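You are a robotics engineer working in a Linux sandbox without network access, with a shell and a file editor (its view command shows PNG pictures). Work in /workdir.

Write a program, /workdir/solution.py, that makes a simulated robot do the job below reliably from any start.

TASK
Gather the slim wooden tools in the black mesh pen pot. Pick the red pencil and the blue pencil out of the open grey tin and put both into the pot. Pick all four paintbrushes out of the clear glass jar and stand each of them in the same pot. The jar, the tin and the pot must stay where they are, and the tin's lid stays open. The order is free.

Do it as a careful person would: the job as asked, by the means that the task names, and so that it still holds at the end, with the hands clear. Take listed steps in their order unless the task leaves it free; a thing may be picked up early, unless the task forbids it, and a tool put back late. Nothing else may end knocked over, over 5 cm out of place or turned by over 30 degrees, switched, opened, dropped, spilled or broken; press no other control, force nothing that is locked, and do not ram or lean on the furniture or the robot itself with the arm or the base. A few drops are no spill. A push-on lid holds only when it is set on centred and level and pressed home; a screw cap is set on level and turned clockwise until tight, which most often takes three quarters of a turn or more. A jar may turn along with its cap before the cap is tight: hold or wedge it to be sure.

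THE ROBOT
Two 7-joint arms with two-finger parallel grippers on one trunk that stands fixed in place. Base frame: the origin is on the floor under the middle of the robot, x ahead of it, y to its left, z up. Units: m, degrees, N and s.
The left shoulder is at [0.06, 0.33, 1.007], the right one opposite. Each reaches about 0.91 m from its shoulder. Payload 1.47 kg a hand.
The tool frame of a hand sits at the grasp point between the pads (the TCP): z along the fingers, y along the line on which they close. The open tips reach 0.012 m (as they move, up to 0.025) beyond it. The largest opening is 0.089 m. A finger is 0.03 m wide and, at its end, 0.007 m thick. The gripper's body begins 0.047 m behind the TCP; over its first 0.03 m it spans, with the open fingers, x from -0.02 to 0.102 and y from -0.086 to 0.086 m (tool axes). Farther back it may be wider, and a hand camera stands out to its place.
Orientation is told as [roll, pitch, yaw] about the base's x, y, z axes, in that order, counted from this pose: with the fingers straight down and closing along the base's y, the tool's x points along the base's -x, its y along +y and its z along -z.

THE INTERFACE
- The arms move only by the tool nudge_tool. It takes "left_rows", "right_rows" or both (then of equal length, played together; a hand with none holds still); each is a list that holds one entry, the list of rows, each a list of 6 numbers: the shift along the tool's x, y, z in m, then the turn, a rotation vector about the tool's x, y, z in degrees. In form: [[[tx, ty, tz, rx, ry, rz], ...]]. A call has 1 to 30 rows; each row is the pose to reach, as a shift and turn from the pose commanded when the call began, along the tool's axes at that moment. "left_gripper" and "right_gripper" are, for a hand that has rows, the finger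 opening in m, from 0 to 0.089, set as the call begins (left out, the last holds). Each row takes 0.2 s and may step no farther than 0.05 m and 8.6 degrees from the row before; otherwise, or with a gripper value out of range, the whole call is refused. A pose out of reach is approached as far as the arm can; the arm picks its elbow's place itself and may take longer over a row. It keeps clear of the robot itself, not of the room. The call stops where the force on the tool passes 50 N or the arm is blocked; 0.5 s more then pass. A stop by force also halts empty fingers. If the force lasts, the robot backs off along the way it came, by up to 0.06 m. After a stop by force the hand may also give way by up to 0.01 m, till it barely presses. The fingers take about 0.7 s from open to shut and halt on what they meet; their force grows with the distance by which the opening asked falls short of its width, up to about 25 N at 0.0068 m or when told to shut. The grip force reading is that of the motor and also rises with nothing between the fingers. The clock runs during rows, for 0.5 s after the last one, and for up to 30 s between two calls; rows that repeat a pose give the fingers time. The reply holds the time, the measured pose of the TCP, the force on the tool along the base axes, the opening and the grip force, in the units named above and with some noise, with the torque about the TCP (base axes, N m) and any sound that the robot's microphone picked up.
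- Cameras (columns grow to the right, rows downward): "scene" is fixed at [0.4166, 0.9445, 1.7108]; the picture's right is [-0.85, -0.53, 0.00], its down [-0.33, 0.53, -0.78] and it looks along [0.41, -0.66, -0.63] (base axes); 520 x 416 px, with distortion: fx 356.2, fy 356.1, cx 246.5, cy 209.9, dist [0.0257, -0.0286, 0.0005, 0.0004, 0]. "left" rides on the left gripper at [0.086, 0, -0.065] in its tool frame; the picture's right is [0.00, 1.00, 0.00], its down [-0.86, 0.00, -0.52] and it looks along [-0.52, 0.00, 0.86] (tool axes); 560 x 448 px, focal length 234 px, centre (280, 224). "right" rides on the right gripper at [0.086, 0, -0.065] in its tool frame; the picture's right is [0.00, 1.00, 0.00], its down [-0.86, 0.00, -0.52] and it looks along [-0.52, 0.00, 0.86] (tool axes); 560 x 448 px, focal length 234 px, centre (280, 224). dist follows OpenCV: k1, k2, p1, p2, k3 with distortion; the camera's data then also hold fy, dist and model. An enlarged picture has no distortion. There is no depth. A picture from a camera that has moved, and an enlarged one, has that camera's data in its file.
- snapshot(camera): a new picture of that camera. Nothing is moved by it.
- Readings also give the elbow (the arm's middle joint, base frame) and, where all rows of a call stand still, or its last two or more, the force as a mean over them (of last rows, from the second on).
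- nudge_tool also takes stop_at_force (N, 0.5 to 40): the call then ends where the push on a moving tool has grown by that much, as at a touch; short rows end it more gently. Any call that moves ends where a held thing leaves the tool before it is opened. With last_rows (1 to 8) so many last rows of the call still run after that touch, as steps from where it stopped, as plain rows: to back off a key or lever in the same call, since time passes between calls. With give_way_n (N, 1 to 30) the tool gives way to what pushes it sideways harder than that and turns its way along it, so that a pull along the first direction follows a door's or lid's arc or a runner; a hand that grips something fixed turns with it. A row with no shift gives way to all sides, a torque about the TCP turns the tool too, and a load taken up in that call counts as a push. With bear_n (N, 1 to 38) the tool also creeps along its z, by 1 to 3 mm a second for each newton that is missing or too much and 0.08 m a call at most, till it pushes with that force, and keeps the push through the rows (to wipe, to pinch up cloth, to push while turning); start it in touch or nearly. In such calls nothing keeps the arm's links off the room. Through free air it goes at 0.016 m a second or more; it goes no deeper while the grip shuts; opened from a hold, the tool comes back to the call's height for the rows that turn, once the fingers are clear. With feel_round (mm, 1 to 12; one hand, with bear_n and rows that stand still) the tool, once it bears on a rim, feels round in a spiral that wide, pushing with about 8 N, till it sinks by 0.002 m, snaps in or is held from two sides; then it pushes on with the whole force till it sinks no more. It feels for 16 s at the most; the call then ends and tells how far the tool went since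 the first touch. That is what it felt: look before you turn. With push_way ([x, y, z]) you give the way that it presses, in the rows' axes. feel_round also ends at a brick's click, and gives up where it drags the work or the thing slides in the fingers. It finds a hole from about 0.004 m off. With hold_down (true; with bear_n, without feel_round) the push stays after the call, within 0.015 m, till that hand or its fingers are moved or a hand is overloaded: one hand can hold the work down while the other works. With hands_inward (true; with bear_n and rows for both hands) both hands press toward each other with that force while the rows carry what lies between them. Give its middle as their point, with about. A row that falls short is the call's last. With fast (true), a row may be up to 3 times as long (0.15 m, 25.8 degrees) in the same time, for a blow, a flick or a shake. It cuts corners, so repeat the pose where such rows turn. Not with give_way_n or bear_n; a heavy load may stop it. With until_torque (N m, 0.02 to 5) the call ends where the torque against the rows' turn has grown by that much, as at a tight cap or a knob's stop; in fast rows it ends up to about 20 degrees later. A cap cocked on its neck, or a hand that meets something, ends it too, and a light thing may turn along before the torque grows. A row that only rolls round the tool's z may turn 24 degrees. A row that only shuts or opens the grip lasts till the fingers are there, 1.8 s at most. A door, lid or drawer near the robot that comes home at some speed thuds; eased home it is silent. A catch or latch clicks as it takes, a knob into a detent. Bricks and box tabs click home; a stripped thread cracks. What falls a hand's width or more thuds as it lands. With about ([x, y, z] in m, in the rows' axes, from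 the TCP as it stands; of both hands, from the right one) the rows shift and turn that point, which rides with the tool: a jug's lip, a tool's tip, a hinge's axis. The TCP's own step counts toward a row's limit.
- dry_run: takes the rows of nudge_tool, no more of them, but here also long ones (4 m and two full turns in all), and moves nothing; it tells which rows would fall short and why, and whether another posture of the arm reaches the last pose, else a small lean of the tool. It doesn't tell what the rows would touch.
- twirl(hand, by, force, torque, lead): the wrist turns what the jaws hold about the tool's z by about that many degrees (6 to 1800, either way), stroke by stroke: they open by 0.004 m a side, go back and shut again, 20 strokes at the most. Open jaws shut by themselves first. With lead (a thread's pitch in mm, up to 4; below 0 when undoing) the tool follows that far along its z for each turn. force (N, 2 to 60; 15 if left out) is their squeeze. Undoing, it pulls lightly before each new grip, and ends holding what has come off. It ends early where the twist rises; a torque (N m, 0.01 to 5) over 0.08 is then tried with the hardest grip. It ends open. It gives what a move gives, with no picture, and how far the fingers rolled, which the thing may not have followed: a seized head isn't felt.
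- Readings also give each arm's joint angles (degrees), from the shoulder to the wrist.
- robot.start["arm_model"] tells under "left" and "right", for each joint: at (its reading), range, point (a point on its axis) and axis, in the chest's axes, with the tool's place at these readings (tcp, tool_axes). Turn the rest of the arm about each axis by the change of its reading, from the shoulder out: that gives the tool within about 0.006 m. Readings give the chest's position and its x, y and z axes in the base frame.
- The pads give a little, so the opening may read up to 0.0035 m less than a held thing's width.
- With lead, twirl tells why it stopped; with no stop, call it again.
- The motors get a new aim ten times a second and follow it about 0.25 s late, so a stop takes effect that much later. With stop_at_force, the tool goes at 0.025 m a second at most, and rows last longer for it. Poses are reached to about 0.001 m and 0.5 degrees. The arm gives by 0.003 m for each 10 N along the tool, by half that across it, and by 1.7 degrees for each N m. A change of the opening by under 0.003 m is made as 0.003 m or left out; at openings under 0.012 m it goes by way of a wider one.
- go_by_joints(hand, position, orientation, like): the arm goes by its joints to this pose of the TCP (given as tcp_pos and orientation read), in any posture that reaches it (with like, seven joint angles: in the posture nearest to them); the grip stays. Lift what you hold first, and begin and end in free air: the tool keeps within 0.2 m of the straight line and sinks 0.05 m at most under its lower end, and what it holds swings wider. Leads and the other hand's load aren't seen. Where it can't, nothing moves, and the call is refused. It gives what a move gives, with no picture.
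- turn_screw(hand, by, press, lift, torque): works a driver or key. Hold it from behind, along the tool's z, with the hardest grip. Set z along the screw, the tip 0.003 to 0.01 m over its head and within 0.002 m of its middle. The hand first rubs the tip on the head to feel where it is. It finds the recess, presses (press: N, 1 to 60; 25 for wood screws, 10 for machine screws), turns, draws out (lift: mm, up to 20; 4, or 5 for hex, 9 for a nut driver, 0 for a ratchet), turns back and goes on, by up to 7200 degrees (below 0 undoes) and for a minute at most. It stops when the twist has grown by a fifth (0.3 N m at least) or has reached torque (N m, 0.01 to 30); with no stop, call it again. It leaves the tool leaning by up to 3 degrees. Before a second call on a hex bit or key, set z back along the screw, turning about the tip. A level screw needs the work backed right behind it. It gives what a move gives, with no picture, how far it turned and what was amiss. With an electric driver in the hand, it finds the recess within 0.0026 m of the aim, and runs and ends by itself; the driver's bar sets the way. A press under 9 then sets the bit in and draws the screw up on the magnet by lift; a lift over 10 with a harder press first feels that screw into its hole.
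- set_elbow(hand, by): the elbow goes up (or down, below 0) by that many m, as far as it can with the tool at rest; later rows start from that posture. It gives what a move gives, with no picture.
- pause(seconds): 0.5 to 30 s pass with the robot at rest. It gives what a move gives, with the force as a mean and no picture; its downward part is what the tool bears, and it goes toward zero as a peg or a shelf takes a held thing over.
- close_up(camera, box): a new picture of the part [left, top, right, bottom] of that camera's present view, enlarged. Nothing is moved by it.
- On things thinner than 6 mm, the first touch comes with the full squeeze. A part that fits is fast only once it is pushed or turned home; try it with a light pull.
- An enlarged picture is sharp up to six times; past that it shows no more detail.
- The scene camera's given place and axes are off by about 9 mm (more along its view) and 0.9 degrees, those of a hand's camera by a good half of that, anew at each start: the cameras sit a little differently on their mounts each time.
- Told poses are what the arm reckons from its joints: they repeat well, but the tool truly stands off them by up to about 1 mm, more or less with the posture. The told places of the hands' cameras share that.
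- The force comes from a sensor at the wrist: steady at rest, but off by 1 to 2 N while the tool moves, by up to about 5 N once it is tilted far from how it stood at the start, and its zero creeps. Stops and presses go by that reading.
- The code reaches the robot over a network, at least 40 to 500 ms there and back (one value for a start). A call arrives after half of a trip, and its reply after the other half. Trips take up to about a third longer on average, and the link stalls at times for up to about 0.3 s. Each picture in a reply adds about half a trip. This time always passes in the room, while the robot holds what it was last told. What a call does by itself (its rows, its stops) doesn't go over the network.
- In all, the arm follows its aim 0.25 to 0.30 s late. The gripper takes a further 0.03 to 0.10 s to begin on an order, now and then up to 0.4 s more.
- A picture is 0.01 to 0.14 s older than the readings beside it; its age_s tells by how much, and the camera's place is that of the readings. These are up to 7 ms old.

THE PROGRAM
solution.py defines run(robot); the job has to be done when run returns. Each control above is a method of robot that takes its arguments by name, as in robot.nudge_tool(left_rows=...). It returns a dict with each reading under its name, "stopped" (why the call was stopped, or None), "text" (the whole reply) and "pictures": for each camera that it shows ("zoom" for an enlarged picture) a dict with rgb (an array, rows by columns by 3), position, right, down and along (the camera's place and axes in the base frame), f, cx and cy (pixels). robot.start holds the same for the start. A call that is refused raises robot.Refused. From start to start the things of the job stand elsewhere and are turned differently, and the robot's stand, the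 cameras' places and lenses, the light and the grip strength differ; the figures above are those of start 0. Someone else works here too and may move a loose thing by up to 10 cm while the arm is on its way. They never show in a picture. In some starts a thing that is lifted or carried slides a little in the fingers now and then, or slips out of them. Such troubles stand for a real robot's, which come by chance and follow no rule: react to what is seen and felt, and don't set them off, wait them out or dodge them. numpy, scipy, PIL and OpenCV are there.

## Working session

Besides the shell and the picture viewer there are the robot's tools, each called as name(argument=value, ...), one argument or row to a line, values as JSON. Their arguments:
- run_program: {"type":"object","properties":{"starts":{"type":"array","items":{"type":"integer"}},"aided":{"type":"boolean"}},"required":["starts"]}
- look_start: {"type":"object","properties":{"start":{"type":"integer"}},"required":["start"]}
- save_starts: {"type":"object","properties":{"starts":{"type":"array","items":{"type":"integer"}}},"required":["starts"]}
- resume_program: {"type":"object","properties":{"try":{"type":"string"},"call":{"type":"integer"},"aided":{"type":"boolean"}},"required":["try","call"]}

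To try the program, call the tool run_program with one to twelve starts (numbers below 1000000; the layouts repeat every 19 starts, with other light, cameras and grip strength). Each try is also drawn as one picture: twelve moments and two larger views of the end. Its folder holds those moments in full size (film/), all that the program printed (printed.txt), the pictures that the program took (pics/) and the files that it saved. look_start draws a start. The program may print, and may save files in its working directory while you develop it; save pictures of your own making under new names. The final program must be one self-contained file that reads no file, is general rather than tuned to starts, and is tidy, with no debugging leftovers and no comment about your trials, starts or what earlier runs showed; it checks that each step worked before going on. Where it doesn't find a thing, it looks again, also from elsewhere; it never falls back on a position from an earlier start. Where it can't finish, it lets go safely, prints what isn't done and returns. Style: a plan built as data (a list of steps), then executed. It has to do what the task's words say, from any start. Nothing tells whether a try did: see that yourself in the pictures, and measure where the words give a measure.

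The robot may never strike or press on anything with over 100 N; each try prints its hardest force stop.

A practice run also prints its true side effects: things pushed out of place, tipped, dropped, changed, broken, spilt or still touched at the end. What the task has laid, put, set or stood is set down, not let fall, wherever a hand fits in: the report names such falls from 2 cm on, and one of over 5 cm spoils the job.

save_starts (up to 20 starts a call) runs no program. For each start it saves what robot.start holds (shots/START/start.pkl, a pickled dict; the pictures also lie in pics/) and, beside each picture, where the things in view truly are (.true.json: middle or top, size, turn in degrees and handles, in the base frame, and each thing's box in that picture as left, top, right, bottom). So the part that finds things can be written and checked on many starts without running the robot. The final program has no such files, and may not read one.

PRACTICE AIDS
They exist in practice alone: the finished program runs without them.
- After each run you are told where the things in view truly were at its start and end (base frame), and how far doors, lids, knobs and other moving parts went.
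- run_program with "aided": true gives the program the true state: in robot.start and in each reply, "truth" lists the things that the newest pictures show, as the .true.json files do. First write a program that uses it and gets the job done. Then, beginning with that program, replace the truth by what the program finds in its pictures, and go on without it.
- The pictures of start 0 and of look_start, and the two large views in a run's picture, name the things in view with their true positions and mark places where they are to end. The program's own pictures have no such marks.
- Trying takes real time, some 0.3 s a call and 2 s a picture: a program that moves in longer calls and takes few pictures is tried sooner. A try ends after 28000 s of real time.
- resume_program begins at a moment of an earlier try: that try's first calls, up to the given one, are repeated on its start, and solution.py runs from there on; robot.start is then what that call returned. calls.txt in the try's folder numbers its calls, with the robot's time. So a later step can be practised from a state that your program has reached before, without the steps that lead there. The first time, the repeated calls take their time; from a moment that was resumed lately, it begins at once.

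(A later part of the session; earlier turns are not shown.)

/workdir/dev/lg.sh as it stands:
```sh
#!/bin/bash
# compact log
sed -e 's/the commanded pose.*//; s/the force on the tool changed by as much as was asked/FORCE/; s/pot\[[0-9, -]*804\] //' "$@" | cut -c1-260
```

run_program(
  starts=[21],
  aided=true,
)

```text
start 21: the program crashed; ended at 531 s after 223 calls; force stops 0; side effects: none; picture: runs/019_start21/film.png
truly, at the start (base frame, m): art brush middle [0.631, -0.18, 0.926], turned -72.0 degrees; pen pot top [0.664, 0.021, 0.804], turned 79.0 degrees; display stand middle [1.241, 0.7, 0.935], turned 88.0 degrees; art brush middle [0.642, -0.174, 0.926], turned -40.0 degrees; art brush middle [0.647, -0.157, 0.926], turned 7.0 degrees; art brush middle [0.64, -0.146, 0.924], turned 4.0 degrees; pencil middle [0.622, 0.32, 0.806], turned -90.0 degrees; pencil middle [0.588, 0.32, 0.806], turned -90.0 degrees; brush jar middle [0.625, -0.16, 0.875], turned -90.0 degrees
truly, at the end (base frame, m): art brush middle [0.631, -0.18, 0.926], turned -72.0 degrees; pen pot top [0.664, 0.021, 0.804], turned 79.0 degrees; display stand middle [1.241, 0.7, 0.935], turned 88.0 degrees; art brush middle [0.642, -0.174, 0.926], turned -40.0 degrees; art brush middle [0.647, -0.157, 0.926], turned 7.0 degrees; art brush middle [0.64, -0.146, 0.924], turned 4.0 degrees; pencil middle [0.887, 0.097, 0.815], turned 8.0 degrees; pencil middle [0.68, 0.028, 0.876], turned 7.0 degrees; cash tin lid middle [0.706, 0.32, 0.924], turned to 105.0 degrees (shut 0.0, open 105.0); cash tin middle [0.623, 0.32, 0.829], turned -90.0 degrees; brush jar middle [0.625, -0.16, 0.875], turned -90.0 degrees; pen pot middle [0.664, 0.021, 0.849],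 turned 79.0 degrees; smeared price tag middle [0.787, 0.465, 0.802], turned -81.0 degrees; holder strip middle [0.901, 0.126, 0.809], its own corners [[0.809, 0.226, 0.802], [0.949, 0.0, 0.815], [0.992, 0.026, 0.815], [0.853, 0.253, 0.802]], 100% lying open
truly, parts that move: cash tin lid turns from 0 (shut) to 105 (open) degrees: 105 at the start, 105 to 105 on the way, 105 at the end; tag topper punch lever turns from 0 (shut) to 11 (open) degrees: -0 at the start, -0 to -0 on the way, -0 at the end
Traceback (most recent call last):
  File "solution.py", line 1897, in run
    try: _run(Spy(robot))
         ~~~~^^^^^^^^^^^^
  File "solution.py", line 1886, in _run
    job.look_at_tin(); s=job.world.outside(PENCIL)[0]
                         ~~~~~~~~~~~~~~~~~~~~~~~~~^^^
IndexError: list index out of range
```

```bash
cd /workdir && grep -E 'stroke|TROUBLE|truth' -A0 runs/019_start21/log.txt | grep -v '^--' | sed -E 's/brush\[[^]]*\][0-9]* //g; s/(pot|jar)\[[^]]*\][0-9]* ?//g; s/pencil\[6[67][0-9], [0-9]*, 87.\][0-9]* //' | tail -n +8
```

```text
      truth pencil[887, 97, 815]49 pencil[588, 320, 806]0 tin[622, 320, 829]0
TROUBLE the left hand was stopped on its way
      truth pencil[887, 97, 815]49 pencil[590, 319, 806]18 tin[622, 320, 829]0
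      truth pencil[887, 97, 815]49 pencil[590, 319, 806]18 tin[622, 320, 829]0 
      truth pencil[887, 97, 815]49 pencil[590, 319, 806]18 tin[622, 320, 829]0 
TROUBLE the red pencil has been moved
      truth pencil[887, 97, 815]49 pencil[620, 316, 806]18 tin[622, 320, 829]0
      truth pencil[887, 97, 815]49 pencil[620, 316, 806]18 tin[622, 320, 829]0 
      truth pencil[887, 97, 815]49 pencil[620, 316, 806]18 tin[622, 320, 829]0 
TROUBLE the left hand was stopped on its way
      truth pencil[887, 97, 815]49 pencil[617, 271, 839]24 
      truth pencil[887, 97, 815]49 pencil[617, 271, 839]24 tin[623, 320, 829]0 
      truth pencil[887, 97, 815]49 pencil[617, 271, 839]24 tin[623, 320, 829]0 
      truth pencil[887, 97, 815]49 pencil[617, 271, 839]24 tin[623, 320, 829]0 
      truth pencil[887, 97, 815]49 pencil[763, 36, 1024]67 tin[623, 320, 829]0
      truth pencil[887, 97, 815]49 pencil[739, 37, 987]67 tin[623, 320, 829]0
      truth pencil[887, 97, 815]49 pencil[680, 29, 882]67 tin[623, 320, 829]0
      truth pencil[887, 97, 815]49 pencil[680, 28, 876]58 
      truth pencil[887, 97, 815]49 pencil[680, 28, 876]58 tin[623, 320, 829]0 
```

```bash
cd /workdir && sed -n '37,$p' runs/019_start21/log.txt | grep -nE -B1 'TROUBLE|grasp|placing|seen in (around|tin)' | grep -vE '^--|truth|vessel' | dev/lg.sh | cut -c1-215 | head -50; sed -n '37,60p' runs/019_start21/log.txt | grep play | tail -7 | cut -c1-200
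```

```text
5:  seen in tin blue pencil 0.91 foot[622, 407, 805] mid[622, 320, 805] lean 90 to -90
6:  seen in tin red pencil 0.89 foot[588, 407, 805] mid[588, 320, 805] lean 90 to -90
8:  grasp left c=2.8 at [622, 279, 826] head 0 down 90 q=[2, 27, 3, 104, -2, 48, -84] | grip 128.0 slant 0.0 way 1 depth 3.8 | blue pencil 0.91 foot[622, 407, 805] mid[622, 320, 805] lean 90 to -90 (real 121)
17-    play l t=152.8 [621, 279, 908] miss 0.8 0.1 gap 0.0076 F [-0.1, -0.2, -0.3] [17, 21, -13, 100, 6, 59, -88]  
18:  placing left c=3.1 at [682, 27, 928] head 19 down 29 q=[46, 31, -12, 98, -80, 42, 116] | grip 128.0 slant 0.0 way 1 depth 3.8 | blue pencil 0.91 foot[640, 13, 806] mid[680, 26, 882] lean 29 to 19 (real 147)
21-    play l t=161.4 [758, 53, 1072] miss 0.5 0.4 gap 0.0 F [-0.7, 0.2, 0.3] [48, 32, -25, 80, -52, 38, 84] stopped in row 11 (left hand): the held thing left the tool; 
22:TROUBLE the left hand was stopped on its way
32:  seen in tin red pencil 0.99 foot[588, 407, 805] mid[588, 321, 805] lean 90 to -90
37-    play l t=203.5 [683, 16, 1025] miss 0.4 0.2 gap 0.0221 F [-0.4, 0.1, 0.0] [37, 37, -10, 61, -9, 69, -48]  
38:  seen in around blue pencil 0.96 foot[805, 86, 803] mid[890, 98, 815] lean 82 to 8
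43-    play l t=220.9 [771, 57, 1004] miss 1.3 0.2 gap 0.0221 F [-0.4, 0.1, -0.2] [35, 44, -16, 61, -12, 52, -14]  
44:  seen in around blue pencil 0.98 foot[804, 85, 803] mid[888, 98, 815] lean 82 to 8
46:  grasp left c=6.2 at [590, 279, 827] head 180 down 86 q=[3, 24, 3, 108, -1, 52, -84] | grip 128.0 slant 0.0 way 1 depth 3.8 | red pencil 0.99 foot[588, 407, 805] mid[588, 321, 805] lean 90 to -90 (real 228)
55-    play l t=246.2 [590, 280, 908] miss 0.6 0.3 gap 0.0 F [-0.1, -0.2, -0.4] [19, 18, -15, 103, 6, 63, -88] stopped in row 7 (left hand): the held thing left the tool; 
56:TROUBLE the left hand was stopped on its way
67:  seen in tin red pencil 1.00 foot[590, 406, 805] mid[590, 319, 805] lean 90 to -90
74:  grasp left c=6.3 at [591, 266, 827] head 180 down 86 q=[4, 25, 3, 107, -1, 52, -83] | grip 140.0 slant 0.0 way 1 depth 3.8 | red pencil 1.00 foot[590, 406, 805] mid[590, 319, 805] lean 90 to -90 (real 292)
78-  aim 0.00 side 0.0 along 0.0 pic 53
79:TROUBLE the red pencil has been moved
92:  seen in tin red pencil 1.00 foot[619, 403, 805] mid[620, 317, 805] lean 90 to -90
98:  grasp left c=3.0 at [620, 263, 826] head 0 down 90 q=[4, 27, 3, 105, -2, 48, -82] | grip 140.0 slant 0.0 way 1 depth 3.8 | red pencil 1.00 foot[619, 403, 805] mid[620, 317, 805] lean 90 to -90 (real 352)
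107-    play l t=383.8 [620, 264, 907] miss 0.5 0.1 gap 0.0076 F [-0.3, -0.2, -0.3] [24, 22, -20, 100, 9, 60, -89]  
108:  placing left c=2.3 at [688, 5, 938] head 26 down 25 q=[52, 38, -15, 88, -73, 52, 101] | grip 140.0 slant 0.0 way 1 depth 3.8 | red pencil 1.00 foot[638, 23, 806] mid[680, 17, 882] lean 29 to -7 (real 372)
110-    play l t=386.5 [631, 260, 1018] miss 182.9 76.1 gap 0.0 F [0.0, -0.3, -0.3] [25, 20, -21, 85, 4, 76, -80] stopped in row 7 (left hand): the held thing left the tool; 
111:TROUBLE the left hand was stopped on its way
123:  seen in tin red pencil 0.47 foot[631, 372, 805] mid[619, 286, 805] lean 90 to -98
130-    play l t=437.0 [570, 255, 1026] miss 0.6 0.1 gap 0.0221 F [-0.6, -0.3, 0.0] [19, -2, -5, 114, -18, 57, -37]  
131:  seen in around red pencil 0.92 foot[625, 350, 808] mid[616, 270, 840] lean 68 to -97
136-    play l t=454.3 [556, 216, 1026] miss 0.1 0.2 gap 0.0221 F [-0.4, -0.1, -0.1] [34, -4, -15, 116, -20, 57, -36]  
137:  seen in around red pencil 0.96 foot[624, 351, 809] mid[615, 272, 843] lean 67 to -97
139:  grasp left c=2.1 at [608, 219, 883] head 83 down 77 q=[15, 23, 1, 101, -15, 59, -72] | grip 140.0 slant 36.0 way 1 depth 5.7 | red pencil 0.96 foot[624, 351, 809] mid[615, 272, 843] lean 67 to -97 (real 440)
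146-    play l t=476.5 [610, 219, 933] miss 0.5 0.2 gap 0.0076 F [-0.3, -0.3, -0.3] [29, 21, -15, 96, -8, 65, -78]  
147:  placing left c=0.3 at [698, 38, 945] head -44 down 59 q=[16, 28, 8, 94, 15, 29, -5] | grip 140.0 slant 36.0 way 1 depth 5.7 | red pencil 0.96 foot[638, 22, 806] mid[680, 27, 882] lean 29 to 7 (real 456)
    play l t=148.4 [622, 278, 828] miss 0.5 0.0 gap 0.0145 F [0.0, 0.0, 0.2] [17, 28, -13, 104, 8, 49, -90]  
    play l t=150.6 [622, 278, 828] miss 0.3 0.1 gap 0.0076 F [0.2, 0.0, 1.9] [17, 28, -13, 104, 8, 49, -90]  
    play l t=152.8 [621, 279, 908] miss 0.8 0.1 gap 0.0076 F [-0.1, -0.2, -0.3] [17, 21, -13, 100, 6, 59, -88]  
    play l t=158.5 [684, 218, 1030] miss 0.6 0.2 gap 0.0076 F [-0.2, 0.2, -0.2] [30, 16, -13, 96, -34, 51, 12]  
    play l t=161.4 [758, 53, 1072] miss 0.5 0.4 gap 0.0 F [-0.7, 0.2, 0.3] [48, 32, -25, 80, -52, 38, 84] stopped in row 11 (left hand): the held thing left the tool; the commanded pose is now the mea
    play l t=163.4 [758, 53, 1072] miss 0.2 0.1 gap 0.0221 F [-0.7, 0.2, 0.2] [48, 32, -25, 80, -53, 38, 84]  
    play l t=167.2 [571, 128, 1134] miss 0.3 0.2 gap 0.0221 F [-0.5, -0.2, 0.8] [32, -9, -14, 112, 17, 47, 82]  
```

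```bash
cd /workdir; wc -l src/*; cat src/00_head.py src/10_geometry.py src/20_world.py
```

```text
   12 src/00_head.py
  166 src/10_geometry.py
  222 src/20_world.py
  190 src/30_hand.py
  207 src/40_picture.py
  162 src/50_find.py
  185 src/55_sticks.py
  256 src/60_choose.py
  378 src/70_job.py
 1778 total
"""Gathers the pencils from the tin and the paintbrushes from the jar in the pen pot."""

import copy
import itertools
from dataclasses import dataclass, replace
from functools import cached_property

import cv2
import numpy as np
from scipy import ndimage, optimize
from scipy.spatial.transform import Rotation

# ---------------------------------------------------------------- geometry

UP = np.array([0.0, 0.0, 1.0])
FINGERS_DOWN = np.diag([-1.0, 1.0, -1.0])


def unit(v):
    v = np.asarray(v, float)
    return v / np.linalg.norm(v, axis=-1, keepdims=True)


def length(v):
    return np.linalg.norm(v, axis=-1)


def lack(have, want):
    return np.maximum(0, want - have)


def level(azimuth):
    """Horizontal unit vector at this azimuth (degrees)."""
    a = np.radians(azimuth)
    return np.stack([np.cos(a), np.sin(a), np.zeros_like(a)], -1)


def azimuth_of(v):
    return np.degrees(np.arctan2(v[..., 1], v[..., 0]))


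def turn(axis, degrees):
    return Rotation.from_rotvec(unit(axis) * np.radians(degrees)).as_matrix()


def angle_between(a, b):
    return np.degrees(np.arccos(np.clip(unit(a) @ unit(b), -1, 1)))


def across(axis):
    """Two unit vectors square to the axis and to each other."""
    u = unit(np.cross(axis, UP if abs(axis[2]) < 0.9 else [1.0, 0.0, 0.0]))
    return u, np.cross(axis, u)


def line(a, b, spacing):
    return np.linspace(a, b, int(np.ceil(np.linalg.norm(np.subtract(b, a)) / spacing)) + 1)


def ring(centre, radius, count):
    return centre + radius * level(np.arange(count) * 360.0 / count)


def pose(position, axes):
    T = np.eye(4)
    T[:3, :3], T[:3, 3] = axes, position
    return T


def frame(position, y, z):
    """Pose with its z axis along z and its y axis as near to y as can be."""
    z = unit(z)
    x = unit(np.cross(y, z))
    return pose(position, np.column_stack([x, np.cross(z, x), z]))


def shifted(T, by):
    return pose(T[:3, 3] + by, T[:3, :3])


def carry(T, points):
    return points @ T[:3, :3].T + T[:3, 3]


def step_between(A, B):
    """Shift (m) and turn (degrees) from pose A to pose B, in A's axes."""
    D = np.linalg.inv(A) @ B
    return np.r_[D[:3, 3], Rotation.from_matrix(D[:3, :3]).as_rotvec(degrees=True)]


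def stepped(A, step):
    return A @ pose(step[:3], Rotation.from_rotvec(step[3:], degrees=True).as_matrix())


def straight(waypoints, shift=0.02, angle=6.0):
    """Poses on straight lines through the waypoints, without the first one."""
    path = []
    for A, B in zip(waypoints, waypoints[1:]):
        step = step_between(A, B)
        n = int(max(1, np.ceil(length(step[:3]) / shift), np.ceil(length(step[3:]) / angle)))
        path += [stepped(A, step * (i + 1) / n) for i in range(n)]
    return path


def pointing(position, heading, tilt, spin=0.0):
    """Fingers tilted from straight down toward the heading; at spin 0 the camera is on top."""
    axes = turn(UP, heading) @ turn([0, 1, 0], -tilt) @ FINGERS_DOWN @ turn(UP, 180 + spin)
    return pose(position, axes)


class Kinematics:
    """One arm's joints, for foreseeing which poses it reaches and where its links go."""

    EASY = np.radians([15, 0, 0, 70, 0, 50, 0])
    WEIGHT = np.array([0.4, 0.3, 1.0, 0.1, 0.6, 0.1, 0.25])

    def __init__(self, start, hand):
        model = start["arm_model"][hand]
        chest = pose(start["chest position"], np.transpose(start["chest axes"]))
        self.axes = unit(model["axis"]) @ chest[:3, :3].T
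        self.points = carry(chest, np.array(model["point"]))
        self.at = np.radians(model["at"])
        self.low, self.high = np.radians(np.transpose(model["range"]) + [[6], [-6]])
        self.low[3] = np.radians(26)   # the arm never stretches out fully
        _, y, z = model["tool_axes"]
        self.tool = chest @ frame(model["tcp"], y, z)
        self.shoulder = self.points[0]

    def plain(self, q):
        """The shoulder holds the upper arm in any place by two sets of angles; this is the plainer one."""
        half_turn = np.pi * np.sign(q[0] - q[2])
        twin = np.r_[q[0] - half_turn, -q[1], q[2] + half_turn, q[3:]]
        return min(q, twin, key=lambda angles: length(angles - self.EASY))

    def forward(self, q):
        """Tool poses, joint points and joint axes for an array of postures."""
        R, t = np.broadcast_to(np.eye(3), (len(q), 3, 3)), np.zeros((len(q), 3))
        points, axes = [], []
        for axis, point, by in zip(self.axes, self.points, (q - self.at).T):
            points.append(R @ point + t)
            axes.append(R @ axis)
            R = R @ Rotation.from_rotvec(by[:, None] * axis).as_matrix()
            t = points[-1] - R @ point
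        T = np.tile(np.eye(4), (len(q), 1, 1))
        T[:, :3, :3], T[:, :3, 3] = R @ self.tool[:3, :3], R @ self.tool[:3, 3] + t
        return T, np.stack(points, 1), np.stack(axes, 1)

    def solve(self, goals, q, rounds, relax=0.0):
        """Postures near q for the goal poses, and which of them are reached."""
        for i in range(rounds + 1):
            T, points, axes = self.forward(q)
            twist = Rotation.from_matrix(goals[:, :3, :3] @ T[:, :3, :3].transpose(0, 2, 1))
            miss = np.hstack([goals[:, :3, 3] - T[:, :3, 3], 0.3 * twist.as_rotvec()])
            if i == rounds:
                return q, length(miss) < 0.002
            J = np.concatenate([np.cross(axes, T[:, None, :3, 3] - points), 0.3 * axes], 2)
            inverse = J @ np.linalg.inv(J.transpose(0, 2, 1) @ J + 1e-4 * np.eye(6))
            drift = (relax if i < rounds - 4 else 0.0) * self.WEIGHT * (self.EASY - q)
            dq = drift + np.einsum("nij,nj->ni", inverse, miss - np.einsum("nij,ni->nj", J, drift))
            dq /= np.maximum(1, np.abs(dq).max(1, keepdims=True) / 0.35)
            q = np.clip(q + dq, self.low, self.high)

    def postures(self, goals):
        """The easiest posture for each goal pose, and its strain (infinite if out of reach)."""
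        seeds = self.EASY + np.radians([[0, 0, 0, 0, 0, 0, roll] for roll in (-110, 0, 110)])
        goals = np.asarray(goals)
        q, reached = self.solve(np.repeat(goals, len(seeds), 0), np.tile(seeds, (len(goals), 1)), 40, 0.5)
        near_limit = np.maximum(0, 0.35 - np.minimum(q - self.low, self.high - q))
        near_limit[:, 5] = np.maximum(0, 0.55 - q[:, 5])   # a nearly straight wrist may flip over
        strain = (q - self.EASY) ** 2 @ self.WEIGHT + 20 * (near_limit ** 2).sum(1)
        strain = np.where(reached & (q[:, 5] > 0.15), strain, np.inf).reshape(len(goals), -1)
        best = strain.argmin(1) + np.arange(len(goals)) * len(seeds)
        return q[best], strain.min(1)

    def follow(self, q, path):
        """The postures along a short path that begins near posture q, or None if it leaves the reach."""
        postures, reached = self.solve(np.array(path), np.tile(q, (len(path), 1)), 8)
        return postures if reached.all() else None
# ---------------------------------------------------------------- the things and the room they take

POT_RADIUS, POT_HEIGHT, POT_FLOOR = 0.040, 0.098, 0.004
JAR_RADIUS, JAR_HEIGHT = 0.032, 0.150
TIN_DEPTH, TIN_WIDTH, TIN_HEIGHT, TIN_FLOOR = 0.129, 0.189, 0.054, 0.002
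LID_ANGLE, LID_DEPTH, LID_WIDTH, LID_THICKNESS = 105.0, 0.134, 0.193, 0.011
TALLEST = 0.250


@dataclass(frozen=True)
class Kind:
    """A sort of tool. Distances run from its foot, the end that goes down into the pot."""
    name: str
    count: int
    length: float
    radius: float
    profile: tuple   # distances, and the radii there
    paint: tuple     # where the painted shaft begins and ends
    mark: tuple      # the material that tells its ends apart, and where that begins and ends
    grips: tuple     # good places to hold it
    colours: tuple   # each as often as it may occur


PENCIL = Kind("pencil", 2, 0.173, 0.0038, profile=((0.0, 0.159, 0.173), (0.0038, 0.0038, 0.001)),
              paint=(0.023, 0.159), mark=("red", 0.0, 0.009), grips=(0.128, 0.116, 0.140), colours=("red", "blue"))
BRUSH = Kind("brush", 4, 0.225, 0.0044, profile=((0.0, 0.06, 0.14, 0.165, 0.225), (0.0013, 0.0033, 0.0044, 0.0035, 0.0025)),
             paint=(0.0, 0.165), mark=("bristle", 0.197, 0.221), grips=(0.168, 0.155, 0.180),
             colours=("red", "blue", "black") * 2)


@dataclass(frozen=True, eq=False)
class Stick:
    kind: Kind
    colour: str
    foot: np.ndarray
    axis: np.ndarray
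    score: float = 0.0

    def at(self, distance):
        return self.foot + np.multiply.outer(distance, self.axis)

    @property
    def top(self):
        return self.at(self.kind.length)

    @property
    def middle(self):
        return self.at(self.kind.length / 2)

    @property
    def name(self):
        return f"{self.colour} {self.kind.name}"

    def moved(self, T):
        return replace(self, foot=carry(T, self.foot), axis=T[:3, :3] @ self.axis)

    def balls(self):
        along = line(0.0, self.kind.length, 0.006)
        return np.column_stack([self.at(along), np.interp(along, *self.kind.profile)])

    def distance(self, points):
        """From the points to its surface."""
        along = np.clip((points - self.foot) @ self.axis, 0, self.kind.length)
        return length(points - self.at(along)) - np.interp(along, *self.kind.profile)

    def stands_in(self, base, radius, height):
        """Whether it reaches from low inside this vessel up through its mouth."""
        ends = sorted([self.foot, self.top], key=lambda end: end[2])
        low, way = ends[0] - base, unit(ends[1] - ends[0])
        if way[2] < 0.5 or low[2] > height / 2:
            return False
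        return max(length(low[:2]), length((low + way * (height - low[2]) / way[2])[:2])) < radius + 0.008


def balls(centres, radius):
    centres = np.reshape(centres, (-1, 3))
    return np.column_stack([centres, np.full(len(centres), radius)])


def lattice(xs, ys, zs):
    return np.stack(np.meshgrid(xs, ys, zs, indexing="ij"), -1)


def fingertip(opening):
    """How far the tips reach beyond the TCP; the fingers swing on parallel links."""
    return np.sqrt(0.055 ** 2 - (opening / 2 - 0.009) ** 2) - 0.030


def hand_balls(opening):
    """The gripper as balls in its tool frame."""
    y, z = opening / 2, fingertip(opening)
    knuckle = [[0, y + 0.014, z - 0.050], [0, y + 0.027, z - 0.062], [0, y + 0.045, z - 0.068], [0, 0.046, -0.075]]
    half = np.vstack([
        balls(lattice(np.linspace(-0.0125, 0.0125, 5), [y + 0.0035], z - np.linspace(0.0035, 0.0375, 7)), 0.0035),
        balls(lattice([-0.004, 0.004], [y + 0.0085], z - np.linspace(0.015, 0.040, 4)), 0.005),
        balls(lattice([-0.008, 0, 0.008], [y + 0.009], [z - 0.046, z - 0.060]), 0.007),
        *[balls(line(a, b, 0.007), 0.007) for a, b in zip(knuckle, knuckle[1:])],
        balls(lattice([-0.011, 0.003, 0.017], [0.008, 0.025, 0.041], [-0.056]), 0.011),
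        balls(lattice([0.002], [0.008, 0.027], [-0.075]), 0.027),
        balls(lattice([0.0], [0.018], [-0.100, -0.125]), 0.037),
        balls([0, 0.045, -0.163], 0.012)])
    middle = np.vstack([
        balls([[-0.042, 0, -0.090], [-0.042, 0, -0.107], [0.089, 0, -0.080]], 0.021),
        balls(line([0.035, 0, -0.120], [0.075, 0, -0.093], 0.016), 0.010),
        balls(line([0, 0, -0.160], [0, 0, -0.270], 0.03), 0.042)])
    return np.vstack([half, half * [1, -1, 1, 1], middle])


def placed(poses, shape):
    """The balls of a shape at each of the poses."""
    poses = np.asarray(poses)
    centres = shape[:, :3] @ poses[:, :3, :3].transpose(0, 2, 1) + poses[:, None, :3, 3]
    return np.concatenate([centres, np.broadcast_to(shape[:, 3:], centres.shape[:2] + (1,))], 2)


def arm_balls(kinematics, postures):
    """Upper arm, forearm and wrist as balls for each posture."""
    points = kinematics.forward(postures)[1]
    shoulder, elbow, wrist, flange = (points[:, None, i] for i in (0, 3, 4, 6))
    t = np.linspace(0, 1, 6)[:, None]
    centres = np.concatenate([shoulder + t * (elbow - shoulder), elbow + t * (wrist - elbow), (wrist + flange) / 2], 1)
    radii = np.r_[np.full(7, 0.080), np.full(5, 0.065), 0.040]
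    return np.concatenate([centres, np.broadcast_to(radii[:, None], centres.shape[:2] + (1,))], 2)


def box_distance(offsets, half):
    beyond = np.abs(offsets) - half
    return length(np.maximum(beyond, 0)) + np.minimum(beyond.max(-1), 0)


def tube_distance(points, base, radius, height, wall):
    out = length(points[..., :2] - base[:2]) - radius + wall / 2
    return box_distance(np.stack([out, points[..., 2] - base[2] - height / 2], -1), [wall / 2, height / 2])


def lid_pose(tin):
    """The middle of the lid's open side: z runs up the lid, x toward its back."""
    hinge = pose([TIN_DEPTH / 2, 0, TIN_HEIGHT], turn([0, 1, 0], LID_ANGLE - 90))
    return tin @ hinge @ pose([-0.0075, 0, LID_DEPTH / 2], np.eye(3))


def walls_distance(points, depth, width, height):
    """From points to a rectangle of thin walls that reach this far up and down from it."""
    outline = box_distance(points[..., :2], [depth / 2, width / 2])
    return box_distance(np.stack([outline, points[..., 2]], -1), [0.001, height])


def tin_distance(points, tin):
    on_lid = carry(np.linalg.inv(lid_pose(tin)), points)[..., ::-1] - LID_THICKNESS / 2 * UP
    plate = box_distance(on_lid - LID_THICKNESS / 2 * UP, [LID_DEPTH / 2, LID_WIDTH / 2, 0.001])
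    lips = walls_distance(on_lid, LID_DEPTH + 0.002, LID_WIDTH, LID_THICKNESS / 2)
    walls = walls_distance(carry(np.linalg.inv(tin), points), TIN_DEPTH, TIN_WIDTH, TIN_HEIGHT + 0.001)
    return np.minimum(walls, np.minimum(plate, lips))


@dataclass
class World:
    """What is known to stand on the table. The tin's x axis points to its hinge."""
    table: float = None
    pot: np.ndarray = None
    jar: np.ndarray = None
    tin: np.ndarray = None
    sticks: tuple = ()

    def room(self, shapes, table=True):
        """The least free distance around each set of balls."""
        points, gaps = shapes[..., :3], [np.ones(shapes.shape[:-1])]
        if table:
            gaps.append(points[..., 2] - self.table)
        if self.pot is not None:
            gaps.append(tube_distance(points, self.pot, POT_RADIUS, POT_HEIGHT, 0.003))
        if self.jar is not None:
            gaps.append(tube_distance(points, self.jar, JAR_RADIUS, JAR_HEIGHT, 0.003))
        if self.tin is not None:
            gaps.append(tin_distance(points, self.tin))
        gaps += [stick.distance(points) for stick in self.sticks]
        return (np.min(gaps, 0) - shapes[..., 3]).min(-1)

    def near(self, point, reach):
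        """The part of the world that comes within this reach of a point."""
        def within(**part):
            return World(**part).room(balls(point, 0.0), table=False) < reach
        vessels = {name: getattr(self, name) for name in ("pot", "jar", "tin") if within(**{name: getattr(self, name)})}
        return World(self.table, sticks=tuple(s for s in self.sticks if within(sticks=[s])), **vessels)

    def over_tin(self, point):
        return box_distance(carry(np.linalg.inv(self.tin), point)[:2], [TIN_DEPTH / 2, TIN_WIDTH / 2]) < 0

    def floor(self, point):
        """The height of what lies under a point."""
        return self.table + TIN_FLOOR * self.over_tin(point)

    def in_pot(self, stick):
        return stick.stands_in(self.pot, POT_RADIUS, POT_HEIGHT)

    def in_jar(self, stick):
        return stick.stands_in(self.jar, JAR_RADIUS, JAR_HEIGHT)

    def astray(self, stick):
        return not (self.in_pot(stick) or self.in_jar(stick))

    def outside(self, kind):
        """The sticks of this kind that are not in the pot."""
        return [s for s in self.sticks if s.kind is kind and not self.in_pot(s)]

    def missing(self, kind):
        return sum(s.kind is kind for s in self.sticks) < kind.count

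    def without(self, *gone):
        return replace(self, sticks=tuple(s for s in self.sticks if s not in gone))

    def plus(self, *new):
        return replace(self, sticks=self.sticks + new)

    @property
    def potted(self):
        return [s for s in self.sticks if self.in_pot(s)]

    def with_pot_at(self, base):
        """The pot takes along what stands in it."""
        shift = pose(base - self.pot, np.eye(3))
        return replace(self.without(*self.potted), pot=base).plus(*[s.moved(shift) for s in self.potted])
```

```bash
cd /workdir; cat src/30_hand.py src/40_picture.py
```

```text
# ---------------------------------------------------------------- moving a hand

MARGIN = 0.02
LEADS = [(0.0, 0.0), (0.03, 0.0), (0.07, 0.0), (0.03, 0.06), (0.11, 0.0), (0.07, 0.11),   # up, back
         (0.13, 0.06), (0.17, 0.0), (0.0, 0.16), (0.16, 0.14), (0.22, 0.05), (0.24, 0.15)]


class Trouble(Exception):
    """A step did not go as planned."""


class Hand:
    """One arm with its gripper and its camera."""

    def __init__(self, robot, name):
        self.robot, self.name, self.other = robot, name, None
        self.side = 1 if name == "left" else -1
        self.kinematics = Kinematics(robot.start, name)
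        self.held = None
        self.read(robot.start)
        self.aim = self.pose
        first = robot.start["pictures"][name]
        self.mount = np.linalg.inv(self.pose) @ camera_pose(first)
        self.lens = first["f"], first["cx"], first["cy"], first["rgb"].shape[1], first["rgb"].shape[0]
        self.mount_error, self.cast = np.eye(4), np.zeros(3, np.float32)

    def read(self, reply):
        axes = Rotation.from_euler("xyz", reply[f"{self.name}_orientation"], degrees=True).as_matrix()
        self.pose = pose(reply[f"{self.name}_tcp_pos"], axes @ FINGERS_DOWN)
        self.posture = self.kinematics.plain(np.radians(reply[f"{self.name}_joint angles"]))
        self.opening = reply[f"{self.name}_finger_gap"]

    def shape(self):
        """The gripper and what it holds, as balls in the tool frame."""
        return np.vstack([hand_balls(self.opening)] + ([self.held.balls()] if self.held else []))

    def body(self):
        """Arm, gripper and load where they are now."""
        return np.vstack([placed([self.pose], self.shape())[0], arm_balls(self.kinematics, self.posture[None])[0]])

    def play(self, path, opening=None, **options):
        """Goes through the poses, one to a row; returns why it was stopped, if it was."""
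        if opening is not None:
            options[f"{self.name}_gripper"] = float(opening)
        for first in range(0, len(path), 20):
            part = path[first:first + 20]
            options[f"{self.name}_rows"] = [[step_between(self.aim, T).tolist() for T in part]]
            reply = self.robot.nudge_tool(**options)
            options.pop(f"{self.name}_gripper", None)
            self.read(reply)
            log("play", self, reply, part[-1])
            miss = step_between(part[-1], self.pose)
            if reply["stopped"] or length(miss[:3]) > 0.005 or length(miss[3:]) > 3:
                self.aim = self.pose
                return reply["stopped"] or "fell short"
            self.aim = stepped(part[-1], 0.3 * miss)
        return None

    def set_opening(self, opening):
        self.play([self.aim] * 5, opening)

    def room_from_other(self, poses, postures):
        """Free distance to the other arm at each pose."""
        shape, other = self.shape(), self.other.body()
        own = np.concatenate([placed(poses, shape[(shape[:, 3] > 0.006) | (np.arange(len(shape)) % 4 == 0)]),
                              arm_balls(self.kinematics, postures)], 1)
        other = other[(other[:, 3] > 0.015) | (np.arange(len(other)) % 6 == 0)]
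        return (length(own[:, :, None, :3] - other[:, :3]) - own[:, :, None, 3] - other[:, 3]).min((1, 2))

    def room(self, world, poses, postures):
        """Free distance around hand, load and arm at each pose."""
        hand, arm = placed(poses, self.shape()), arm_balls(self.kinematics, postures)
        return np.minimum(world.room(hand), world.room(arm[:, 7:]))

    def can_go(self, reach, goal):
        """Whether the arm gets from a planned pose to the goal in a straight line."""
        return self.kinematics.follow(reach.posture, straight([reach.pose, goal])) is not None

    def leads(self, world, open_air, start, posture):
        """Straight ways from a pose up and back into the open air: (poses, postures), the shortest first."""
        home = unit((self.kinematics.shoulder - start[:3, 3]) * [1, 1, 0])
        needed = min(self.room(world, [start], posture[None])[0] - 0.003, MARGIN)
        for up, back in LEADS:
            path = straight([start, shifted(start, up * UP + back * home)])
            if open_air.room(placed(path[-1:], self.shape()))[0] >= MARGIN:
                postures = self.kinematics.follow(posture, path)
                if postures is not None and self.room(world, path, postures).min() >= needed:
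                    yield path, postures

    def route(self, world, goal, posture):
        """A clear path to the goal, or None. Where it can, it crosses above anything that may have been moved."""
        apart = min(self.room_from_other([self.aim], self.posture[None])[0] - 0.006, MARGIN)
        for above in (POT_HEIGHT + 0.005 if self.held else TALLEST - MARGIN, 0.0):
            open_air = replace(world, table=world.table + above)
            outs, ins = (list(self.leads(world, open_air, *end)) for end in ((self.aim, self.posture), (goal, posture)))
            for i, j in sorted(itertools.product(range(len(outs)), range(len(ins))), key=sum):
                (rise, rising), (sink, sinking) = outs[i], ins[j]
                swinging = line(rising[-1], sinking[-1], 0.05)
                swing = list(self.kinematics.forward(swinging)[0])
                path, postures = rise + swing + sink[::-1], np.vstack([rising, swinging, sinking[::-1]])
                if (self.room(open_air, swing, swinging).min() >= MARGIN
                        and self.room_from_other(path[::2], postures[::2]).min() >= apart):
                    return paced([self.aim] + path + [goal], *((0.02, 6.0) if self.held else (0.04, 8.0)))
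        return None

    def raise_elbow(self):
        """The elbow sags as the arm moves; the plans count on its being up."""
        (easy,), _ = self.kinematics.postures([self.pose])
        wanted, now = self.kinematics.forward(np.array([easy, self.posture]))[1][:, 3, 2]
        if wanted - now > 0.015:
            reply = self.robot.set_elbow(hand=self.name, by=float(wanted - now))
            self.read(reply)
            log("play", self, reply, self.aim)

    def try_travel(self, world, goal):
        """Goes to the goal if there is a clear way; tells whether there was."""
        self.raise_elbow()
        (posture,), (strain,) = self.kinematics.postures([goal])
        path = self.route(world, goal, posture) if np.isfinite(strain) else None
        if path is None:
            return False
        if self.play(path + [goal]):
            raise Trouble(f"the {self.name} hand was stopped on its way")
        self.raise_elbow()
        return True

    def travel(self, world, goal):
        if not self.try_travel(world, goal):
            log("noroute", self, world, goal)
            raise Trouble(f"there is no clear way for the {self.name} hand")

    def go_straight(self, goal, shift=0.02, **options):
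        stopped = self.play(straight([self.aim, goal], shift) + [goal], **options)
        if stopped:
            raise Trouble(f"the {self.name} hand was stopped on its way")

    def touch(self, goal):
        """Feels its way toward the goal and stays where it first meets something."""
        self.play(straight([self.aim, goal], 0.0007), stop_at_force=3)
        self.aim = self.pose

    @property
    def camera(self):
        return self.pose @ self.mount @ self.mount_error

    def faces(self, target):
        """Whether the target is well inside the camera's view."""
        return angle_between(target - self.camera[:3, 3], self.camera[:3, 2]) < 35

    def camera_at(self, target, azimuth, elevation, distance, spin):
        """The tool pose from which the camera sees the target clear of the fingers."""
        sight = level(azimuth) * np.cos(np.radians(elevation)) - UP * np.sin(np.radians(elevation))
        axes = pointing(target, azimuth, 90 - elevation, spin)[:3, :3] @ turn([0, 1, 0], 18)
        return pose(target - distance * sight - axes @ self.mount[:3, 3], axes)

    def go_and_see(self, world, target, azimuth, elevation, distance):
        """Takes the camera as near to this view of the target as it can; tells whether it did."""
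        changes = list(itertools.product((0, -15, 15, -30, 30), (0, 12, 24), (0, 0.06), range(-135, 181, 45)))
        goals = np.array([self.camera_at(target, azimuth + a, elevation + e, distance + d, spin)
                          for a, e, d, spin in changes])
        postures, strain = self.kinematics.postures(goals)
        apart = self.room_from_other(goals, postures)
        cost = strain + np.abs(changes)[:, :3] @ [0.1, 0.1, 15] + 0.3 * length(postures - self.posture) + 40 * lack(apart, 0.1)
        cost[np.minimum(self.room(world, goals, postures), apart) < 0.03] = np.inf
        return any(self.try_travel(world, goals[i]) for i in np.argsort(cost)[:12] if np.isfinite(cost[i]))

    def picture(self, points=None):
        """A new picture, enlarged to the part that shows the points if any are given."""
        if points is None:
            return Picture(self.robot.snapshot(camera=self.name)["pictures"][self.name], self, 0.4)
        f, cx, cy, width, height = self.lens
        seen = carry(np.linalg.inv(self.camera), points)
        pixels = f * seen[:, :2] / np.maximum(seen[:, 2:], 0.01) + [cx, cy]
        size = np.array([width, height])
        half = size / 2 * np.clip(1.1 * (np.ptp(pixels, axis=0) / size).max(), 0.2, 1)
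        centre = np.clip((pixels.min(0) + pixels.max(0)) / 2, half, size - half)
        box = np.r_[centre - half, centre + half].round().tolist()
        enlarged = self.robot.close_up(camera=self.name, box=box)["pictures"]["zoom"]
        return Picture(enlarged, self, max(seen[:, 2].mean(), 0.1))


def paced(path, shift, angle):
    """The path in evenly spread rows no longer than this, without its first pose."""
    steps = [step_between(A, B) for A, B in zip(path, path[1:])]
    marks = np.cumsum([0] + [max(length(s[:3]) / shift, length(s[3:]) / angle, 1e-6) for s in steps])
    rows = []
    for mark in np.linspace(0, marks[-1], int(np.ceil(marks[-1])) + 1)[1:]:
        i = min(np.searchsorted(marks, mark), len(steps)) - 1
        rows.append(stepped(path[i], steps[i] * (mark - marks[i]) / (marks[i + 1] - marks[i])))
    return rows
# ---------------------------------------------------------------- pictures

def camera_pose(data):
    return frame(data["position"], data["down"], data["along"])


def smooth(image, sigma):
    return cv2.GaussianBlur(image, (0, 0), sigma)


class Picture:
    """A hand camera's picture, which knows where the robot itself is in the way."""

    def __init__(self, data, hand, distance):
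        self.rgb, self.hand, self.range = data["rgb"], hand, distance
        self.told = camera_pose(data)
        self.f, self.centre = data["f"], np.array([data["cx"], data["cy"]]) - 0.5
        self.taken = np.zeros(self.rgb.shape[:2], np.uint8)
        self.robot = np.vstack([placed([hand.pose], hand_balls(hand.opening))[0],
                                placed([hand.other.pose], hand_balls(hand.other.opening))[0],
                                arm_balls(hand.other.kinematics, hand.other.posture[None])[0]])
        log("picture", self)

    @property
    def camera(self):
        return self.told @ self.hand.mount_error

    def project(self, points):
        """Pixels of the points, and their distances along the view."""
        camera = self.camera
        seen = (points - camera[:3, 3]) @ camera[:3, :3]
        depth = np.maximum(seen[..., 2], 1e-3)
        return self.f * seen[..., :2] / depth[..., None] + self.centre, depth

    def rays(self, pixels):
        """Lines of sight in the camera's own axes, scaled to unit depth."""
        flat = (pixels - self.centre) / self.f
        return np.concatenate([flat, np.ones_like(flat[..., :1])], -1)

    def coarse_rays(self):
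        height, width = self.rgb.shape[:2]
        return self.rays(np.stack(np.meshgrid(np.arange(0, width, 4), np.arange(0, height, 4)), -1) + 1.5)

    @cached_property
    def free_depth(self):
        """How far each coarse pixel sees before it meets the robot."""
        sight = unit(self.coarse_rays())
        depth = np.full(sight.shape[:2], 9.0)
        for centre, radius in zip(carry(np.linalg.inv(self.camera), self.robot[:, :3]), self.robot[:, 3] + 0.002):
            far = length(centre)
            if far > radius + 0.012:
                covered = sight @ centre > np.sqrt(far ** 2 - radius ** 2)
                depth[covered] = np.minimum(depth[covered], (far - radius / 2) * sight[covered, 2])
        return depth

    def shows(self, points):
        """Which of the points are inside the picture, and neither behind the robot nor explained."""
        pixels, depth = self.project(points)
        size = np.array(self.rgb.shape[1::-1])
        inside = ((pixels > 1) & (pixels < size - 2)).all(-1) & (depth > 0.03)
        u, v = np.moveaxis(np.clip(pixels + 0.5, 0, size - 1).astype(int), -1, 0)
        return inside & (depth < self.free_depth[v // 4, u // 4]) & (self.taken[v, u] == 0)

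    def apart_from(self, stick):
        """The same picture with the pixels of a known stick set aside."""
        maps, rest, cover = self.maps, copy.copy(self), np.zeros_like(self.taken)
        along = line(0.0, stick.kind.length, 0.001)
        pixels, depth = self.project(stick.at(along))
        radii = (np.interp(along, *stick.kind.profile) + 0.001) * self.f / np.maximum(depth, 0.03) + 0.5
        for pixel, radius in zip(np.clip(pixels, -999, 9999).round().astype(int), radii.round().astype(int)):
            cv2.circle(cover, pixel.tolist(), int(radius), 1, -1)
        rest.taken, rest.maps = self.taken | cover, {**maps, stick.colour: maps[stick.colour] * (1 - cover)}
        return rest

    def sample(self, image, points):
        return pick(image, self.project(points)[0])

    @cached_property
    def logs(self):
        """Logarithms of the linear colours."""
        return smooth(2.2 * np.log((self.rgb.astype(np.float32) + 8) / 263), 0.7)

    def thin(self, feature, low, high):
        """From 0 to 1, how far a feature stands out in lines no wider than a tool."""
        size = 2 * int(0.010 * self.f / self.range) + 3
        disc = cv2.getStructuringElement(cv2.MORPH_ELLIPSE, (size, size))
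        return ramp(cv2.morphologyEx(feature, cv2.MORPH_TOPHAT, disc), low, high)

    @cached_property
    def maps(self):
        """From 0 to 1, how much each pixel looks like each material."""
        red, green, blue = np.moveaxis(self.logs - self.hand.cast, 2, 0)
        maps = {"red": self.thin(np.maximum(np.minimum(red - 2 * green + blue, red - green), 0), 0.2, 0.8),
                "blue": self.thin(np.maximum(np.minimum(blue - green, blue - red + 0.6), -0.1), 0.18, 0.5),
                "dark": self.thin(-red, 0.4, 1.4),
                "bristle": self.thin(np.maximum(2 * green - red - blue, 0), 0.15, 0.6),
                "grey": 1 - ramp(np.abs(red - green) + np.abs(green - blue), 0.5, 1.0)}
        painted = cv2.dilate(np.maximum(maps["red"], maps["blue"]), np.ones((3, 3)))
        maps["black"] = maps["dark"] * (1 - painted) * (1 - ramp(red - blue, 0.9, 1.5))
        return maps


def ramp(values, low, high):
    return np.clip((values - low) / (high - low), 0, 1)


def pick(image, pixels):
    """The image's values between its pixels."""
    flat = np.clip(pixels, -9, 9999).reshape(-1, 2).astype(np.float32)
    rows = np.resize(flat, (len(flat) // 1000 + 1, 1000, 2))
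    values = cv2.remap(image, rows, None, cv2.INTER_LINEAR, borderMode=cv2.BORDER_REPLICATE)
    return values.reshape((-1,) + image.shape[2:])[:len(flat)].reshape(pixels.shape[:-1] + image.shape[2:])


# ---------------------------------------------------------------- the table and the cameras' true mounts

BENCH = (0.40, 1.10), (-0.60, 0.60)
WOOD_TINT = 0.8


def plan_grid(height, cell, area=BENCH):
    return lattice(np.arange(*area[0], cell), np.arange(*area[1], cell), [height])[:, :, 0]


def grain_from_above(picture, grid, fine, coarse):
    """The pattern on a level grid as this picture shows it, and where it shows it well."""
    grey = picture.sample(picture.logs.mean(2), grid)
    valid = picture.shows(grid) & (length(grid - picture.camera[:3, 3]) < 0.75)
    return smooth(grey, fine) - smooth(grey, coarse), valid


def rough_table_height(pictures):
    """The height at which the pictures agree best about the table's pattern."""
    def agreement(height):
        views = [grain_from_above(p, plan_grid(height, 0.005), 1.5, 6) for p in pictures]
        signs = np.array([np.tanh(grain / 0.05) * valid for grain, valid in views])
        return (signs.sum(0) ** 2 - (signs ** 2).sum(0)).sum() / (signs ** 2).sum()
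    return max(np.arange(0.66, 0.96, 0.01), key=agreement)


def peak_offset(a, b, c):
    return 0.5 * (a - c) / min(a - 2 * b + c, -1e-9)


def table_matches(pictures, height, reach):
    """Pairs of rays to the same spot of the table: (picture, ray, picture, ray)."""
    cell, half = 0.0015, 16
    grid = plan_grid(height, cell)
    views = [grain_from_above(p, grid, 0.8, 7) for p in pictures]
    span = half + int(reach / cell)
    inner = [ndimage.minimum_filter(valid, 2 * half + 9) for _, valid in views]
    spots = list(itertools.product(range(span, grid.shape[0] - span, 30), range(span, grid.shape[1] - span, 30)))
    matches = []
    for (a, b), (i, j) in itertools.product(itertools.combinations(range(len(pictures)), 2), spots):
        if not (inner[a][i, j] and inner[b][i, j]):
            continue
        patch = views[a][0][i - half:i + half + 1, j - half:j + half + 1]
        fit = cv2.matchTemplate(views[b][0][i - span:i + span + 1, j - span:j + span + 1], patch, cv2.TM_CCOEFF_NORMED)
        u, v = np.unravel_index(fit.argmax(), fit.shape)
        if fit[u, v] < 0.75 or min(u, v) < 2 or max(u, v) > len(fit) - 3:
            continue
        around = fit[u - 2:u + 3, v - 2:v + 3].copy()
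        around[1:4, 1:4] = 0
        if around.max() > fit[u, v] - 0.03:
            continue
        shift = np.array([u + peak_offset(*fit[u - 1:u + 2, v]), v + peak_offset(*fit[u, v - 1:v + 2])]) - span + half
        there = grid[i, j] + np.r_[shift * cell, 0]
        matches.append((a, pictures[a].rays(pictures[a].project(grid[i, j])[0]),
                        b, pictures[b].rays(pictures[b].project(there)[0])))
    return matches


def calibrate(hands, pictures):
    """Corrects the cameras' mounts until all pictures agree about the table; returns its height."""
    spread = np.tile([0.004, 0.004, 0.008] + [0.5] * 3, len(hands))
    guess = np.r_[np.zeros(len(spread)), rough_table_height(pictures)]

    def adopt(values):
        for hand, error in zip(hands, (values[:-1] * spread).reshape(-1, 6)):
            hand.mount_error = stepped(np.eye(4), error)

    def misfit(values):
        adopt(values)
        cameras = np.array([p.camera for p in pictures])
        spots = []
        for index, rays in ((first, first_rays), (second, second_rays)):
            origin, sight = cameras[index, :3, 3], np.einsum("nij,nj->ni", cameras[index, :3, :3], rays)
            spots.append(origin + sight * ((values[-1] - origin[:, 2]) / sight[:, 2])[:, None])
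        return np.r_[(spots[0] - spots[1])[:, :2].ravel() / 0.001, values[:-1]]

    for reach, tolerances in ((0.030, (8, 2)), (0.009, (1,))):
        matches = table_matches(pictures, guess[-1], reach)
        if len(matches) < 60:
            raise Trouble("the table's pattern is not recognised")
        first, first_rays, second, second_rays = (np.array(column) for column in zip(*matches))
        for tolerance in tolerances:
            guess = optimize.least_squares(misfit, guess, loss="cauchy", f_scale=tolerance, x_scale="jac").x
        adopt(guess)
    log("calibration", guess, misfit(guess), spread)
    return guess[-1]


def colour_cast(pictures, table):
    """The tint of a camera, from how the table's wood looks in its pictures."""
    grid = plan_grid(table, 0.01, ((0.55, 0.85), (-0.45, 0.45)))
    red, green, blue = np.vstack([p.sample(p.logs, grid)[p.shows(grid)] for p in pictures]).T
    return np.float32([np.median(red - green) - WOOD_TINT, 0, WOOD_TINT - np.median(green - blue)])
```

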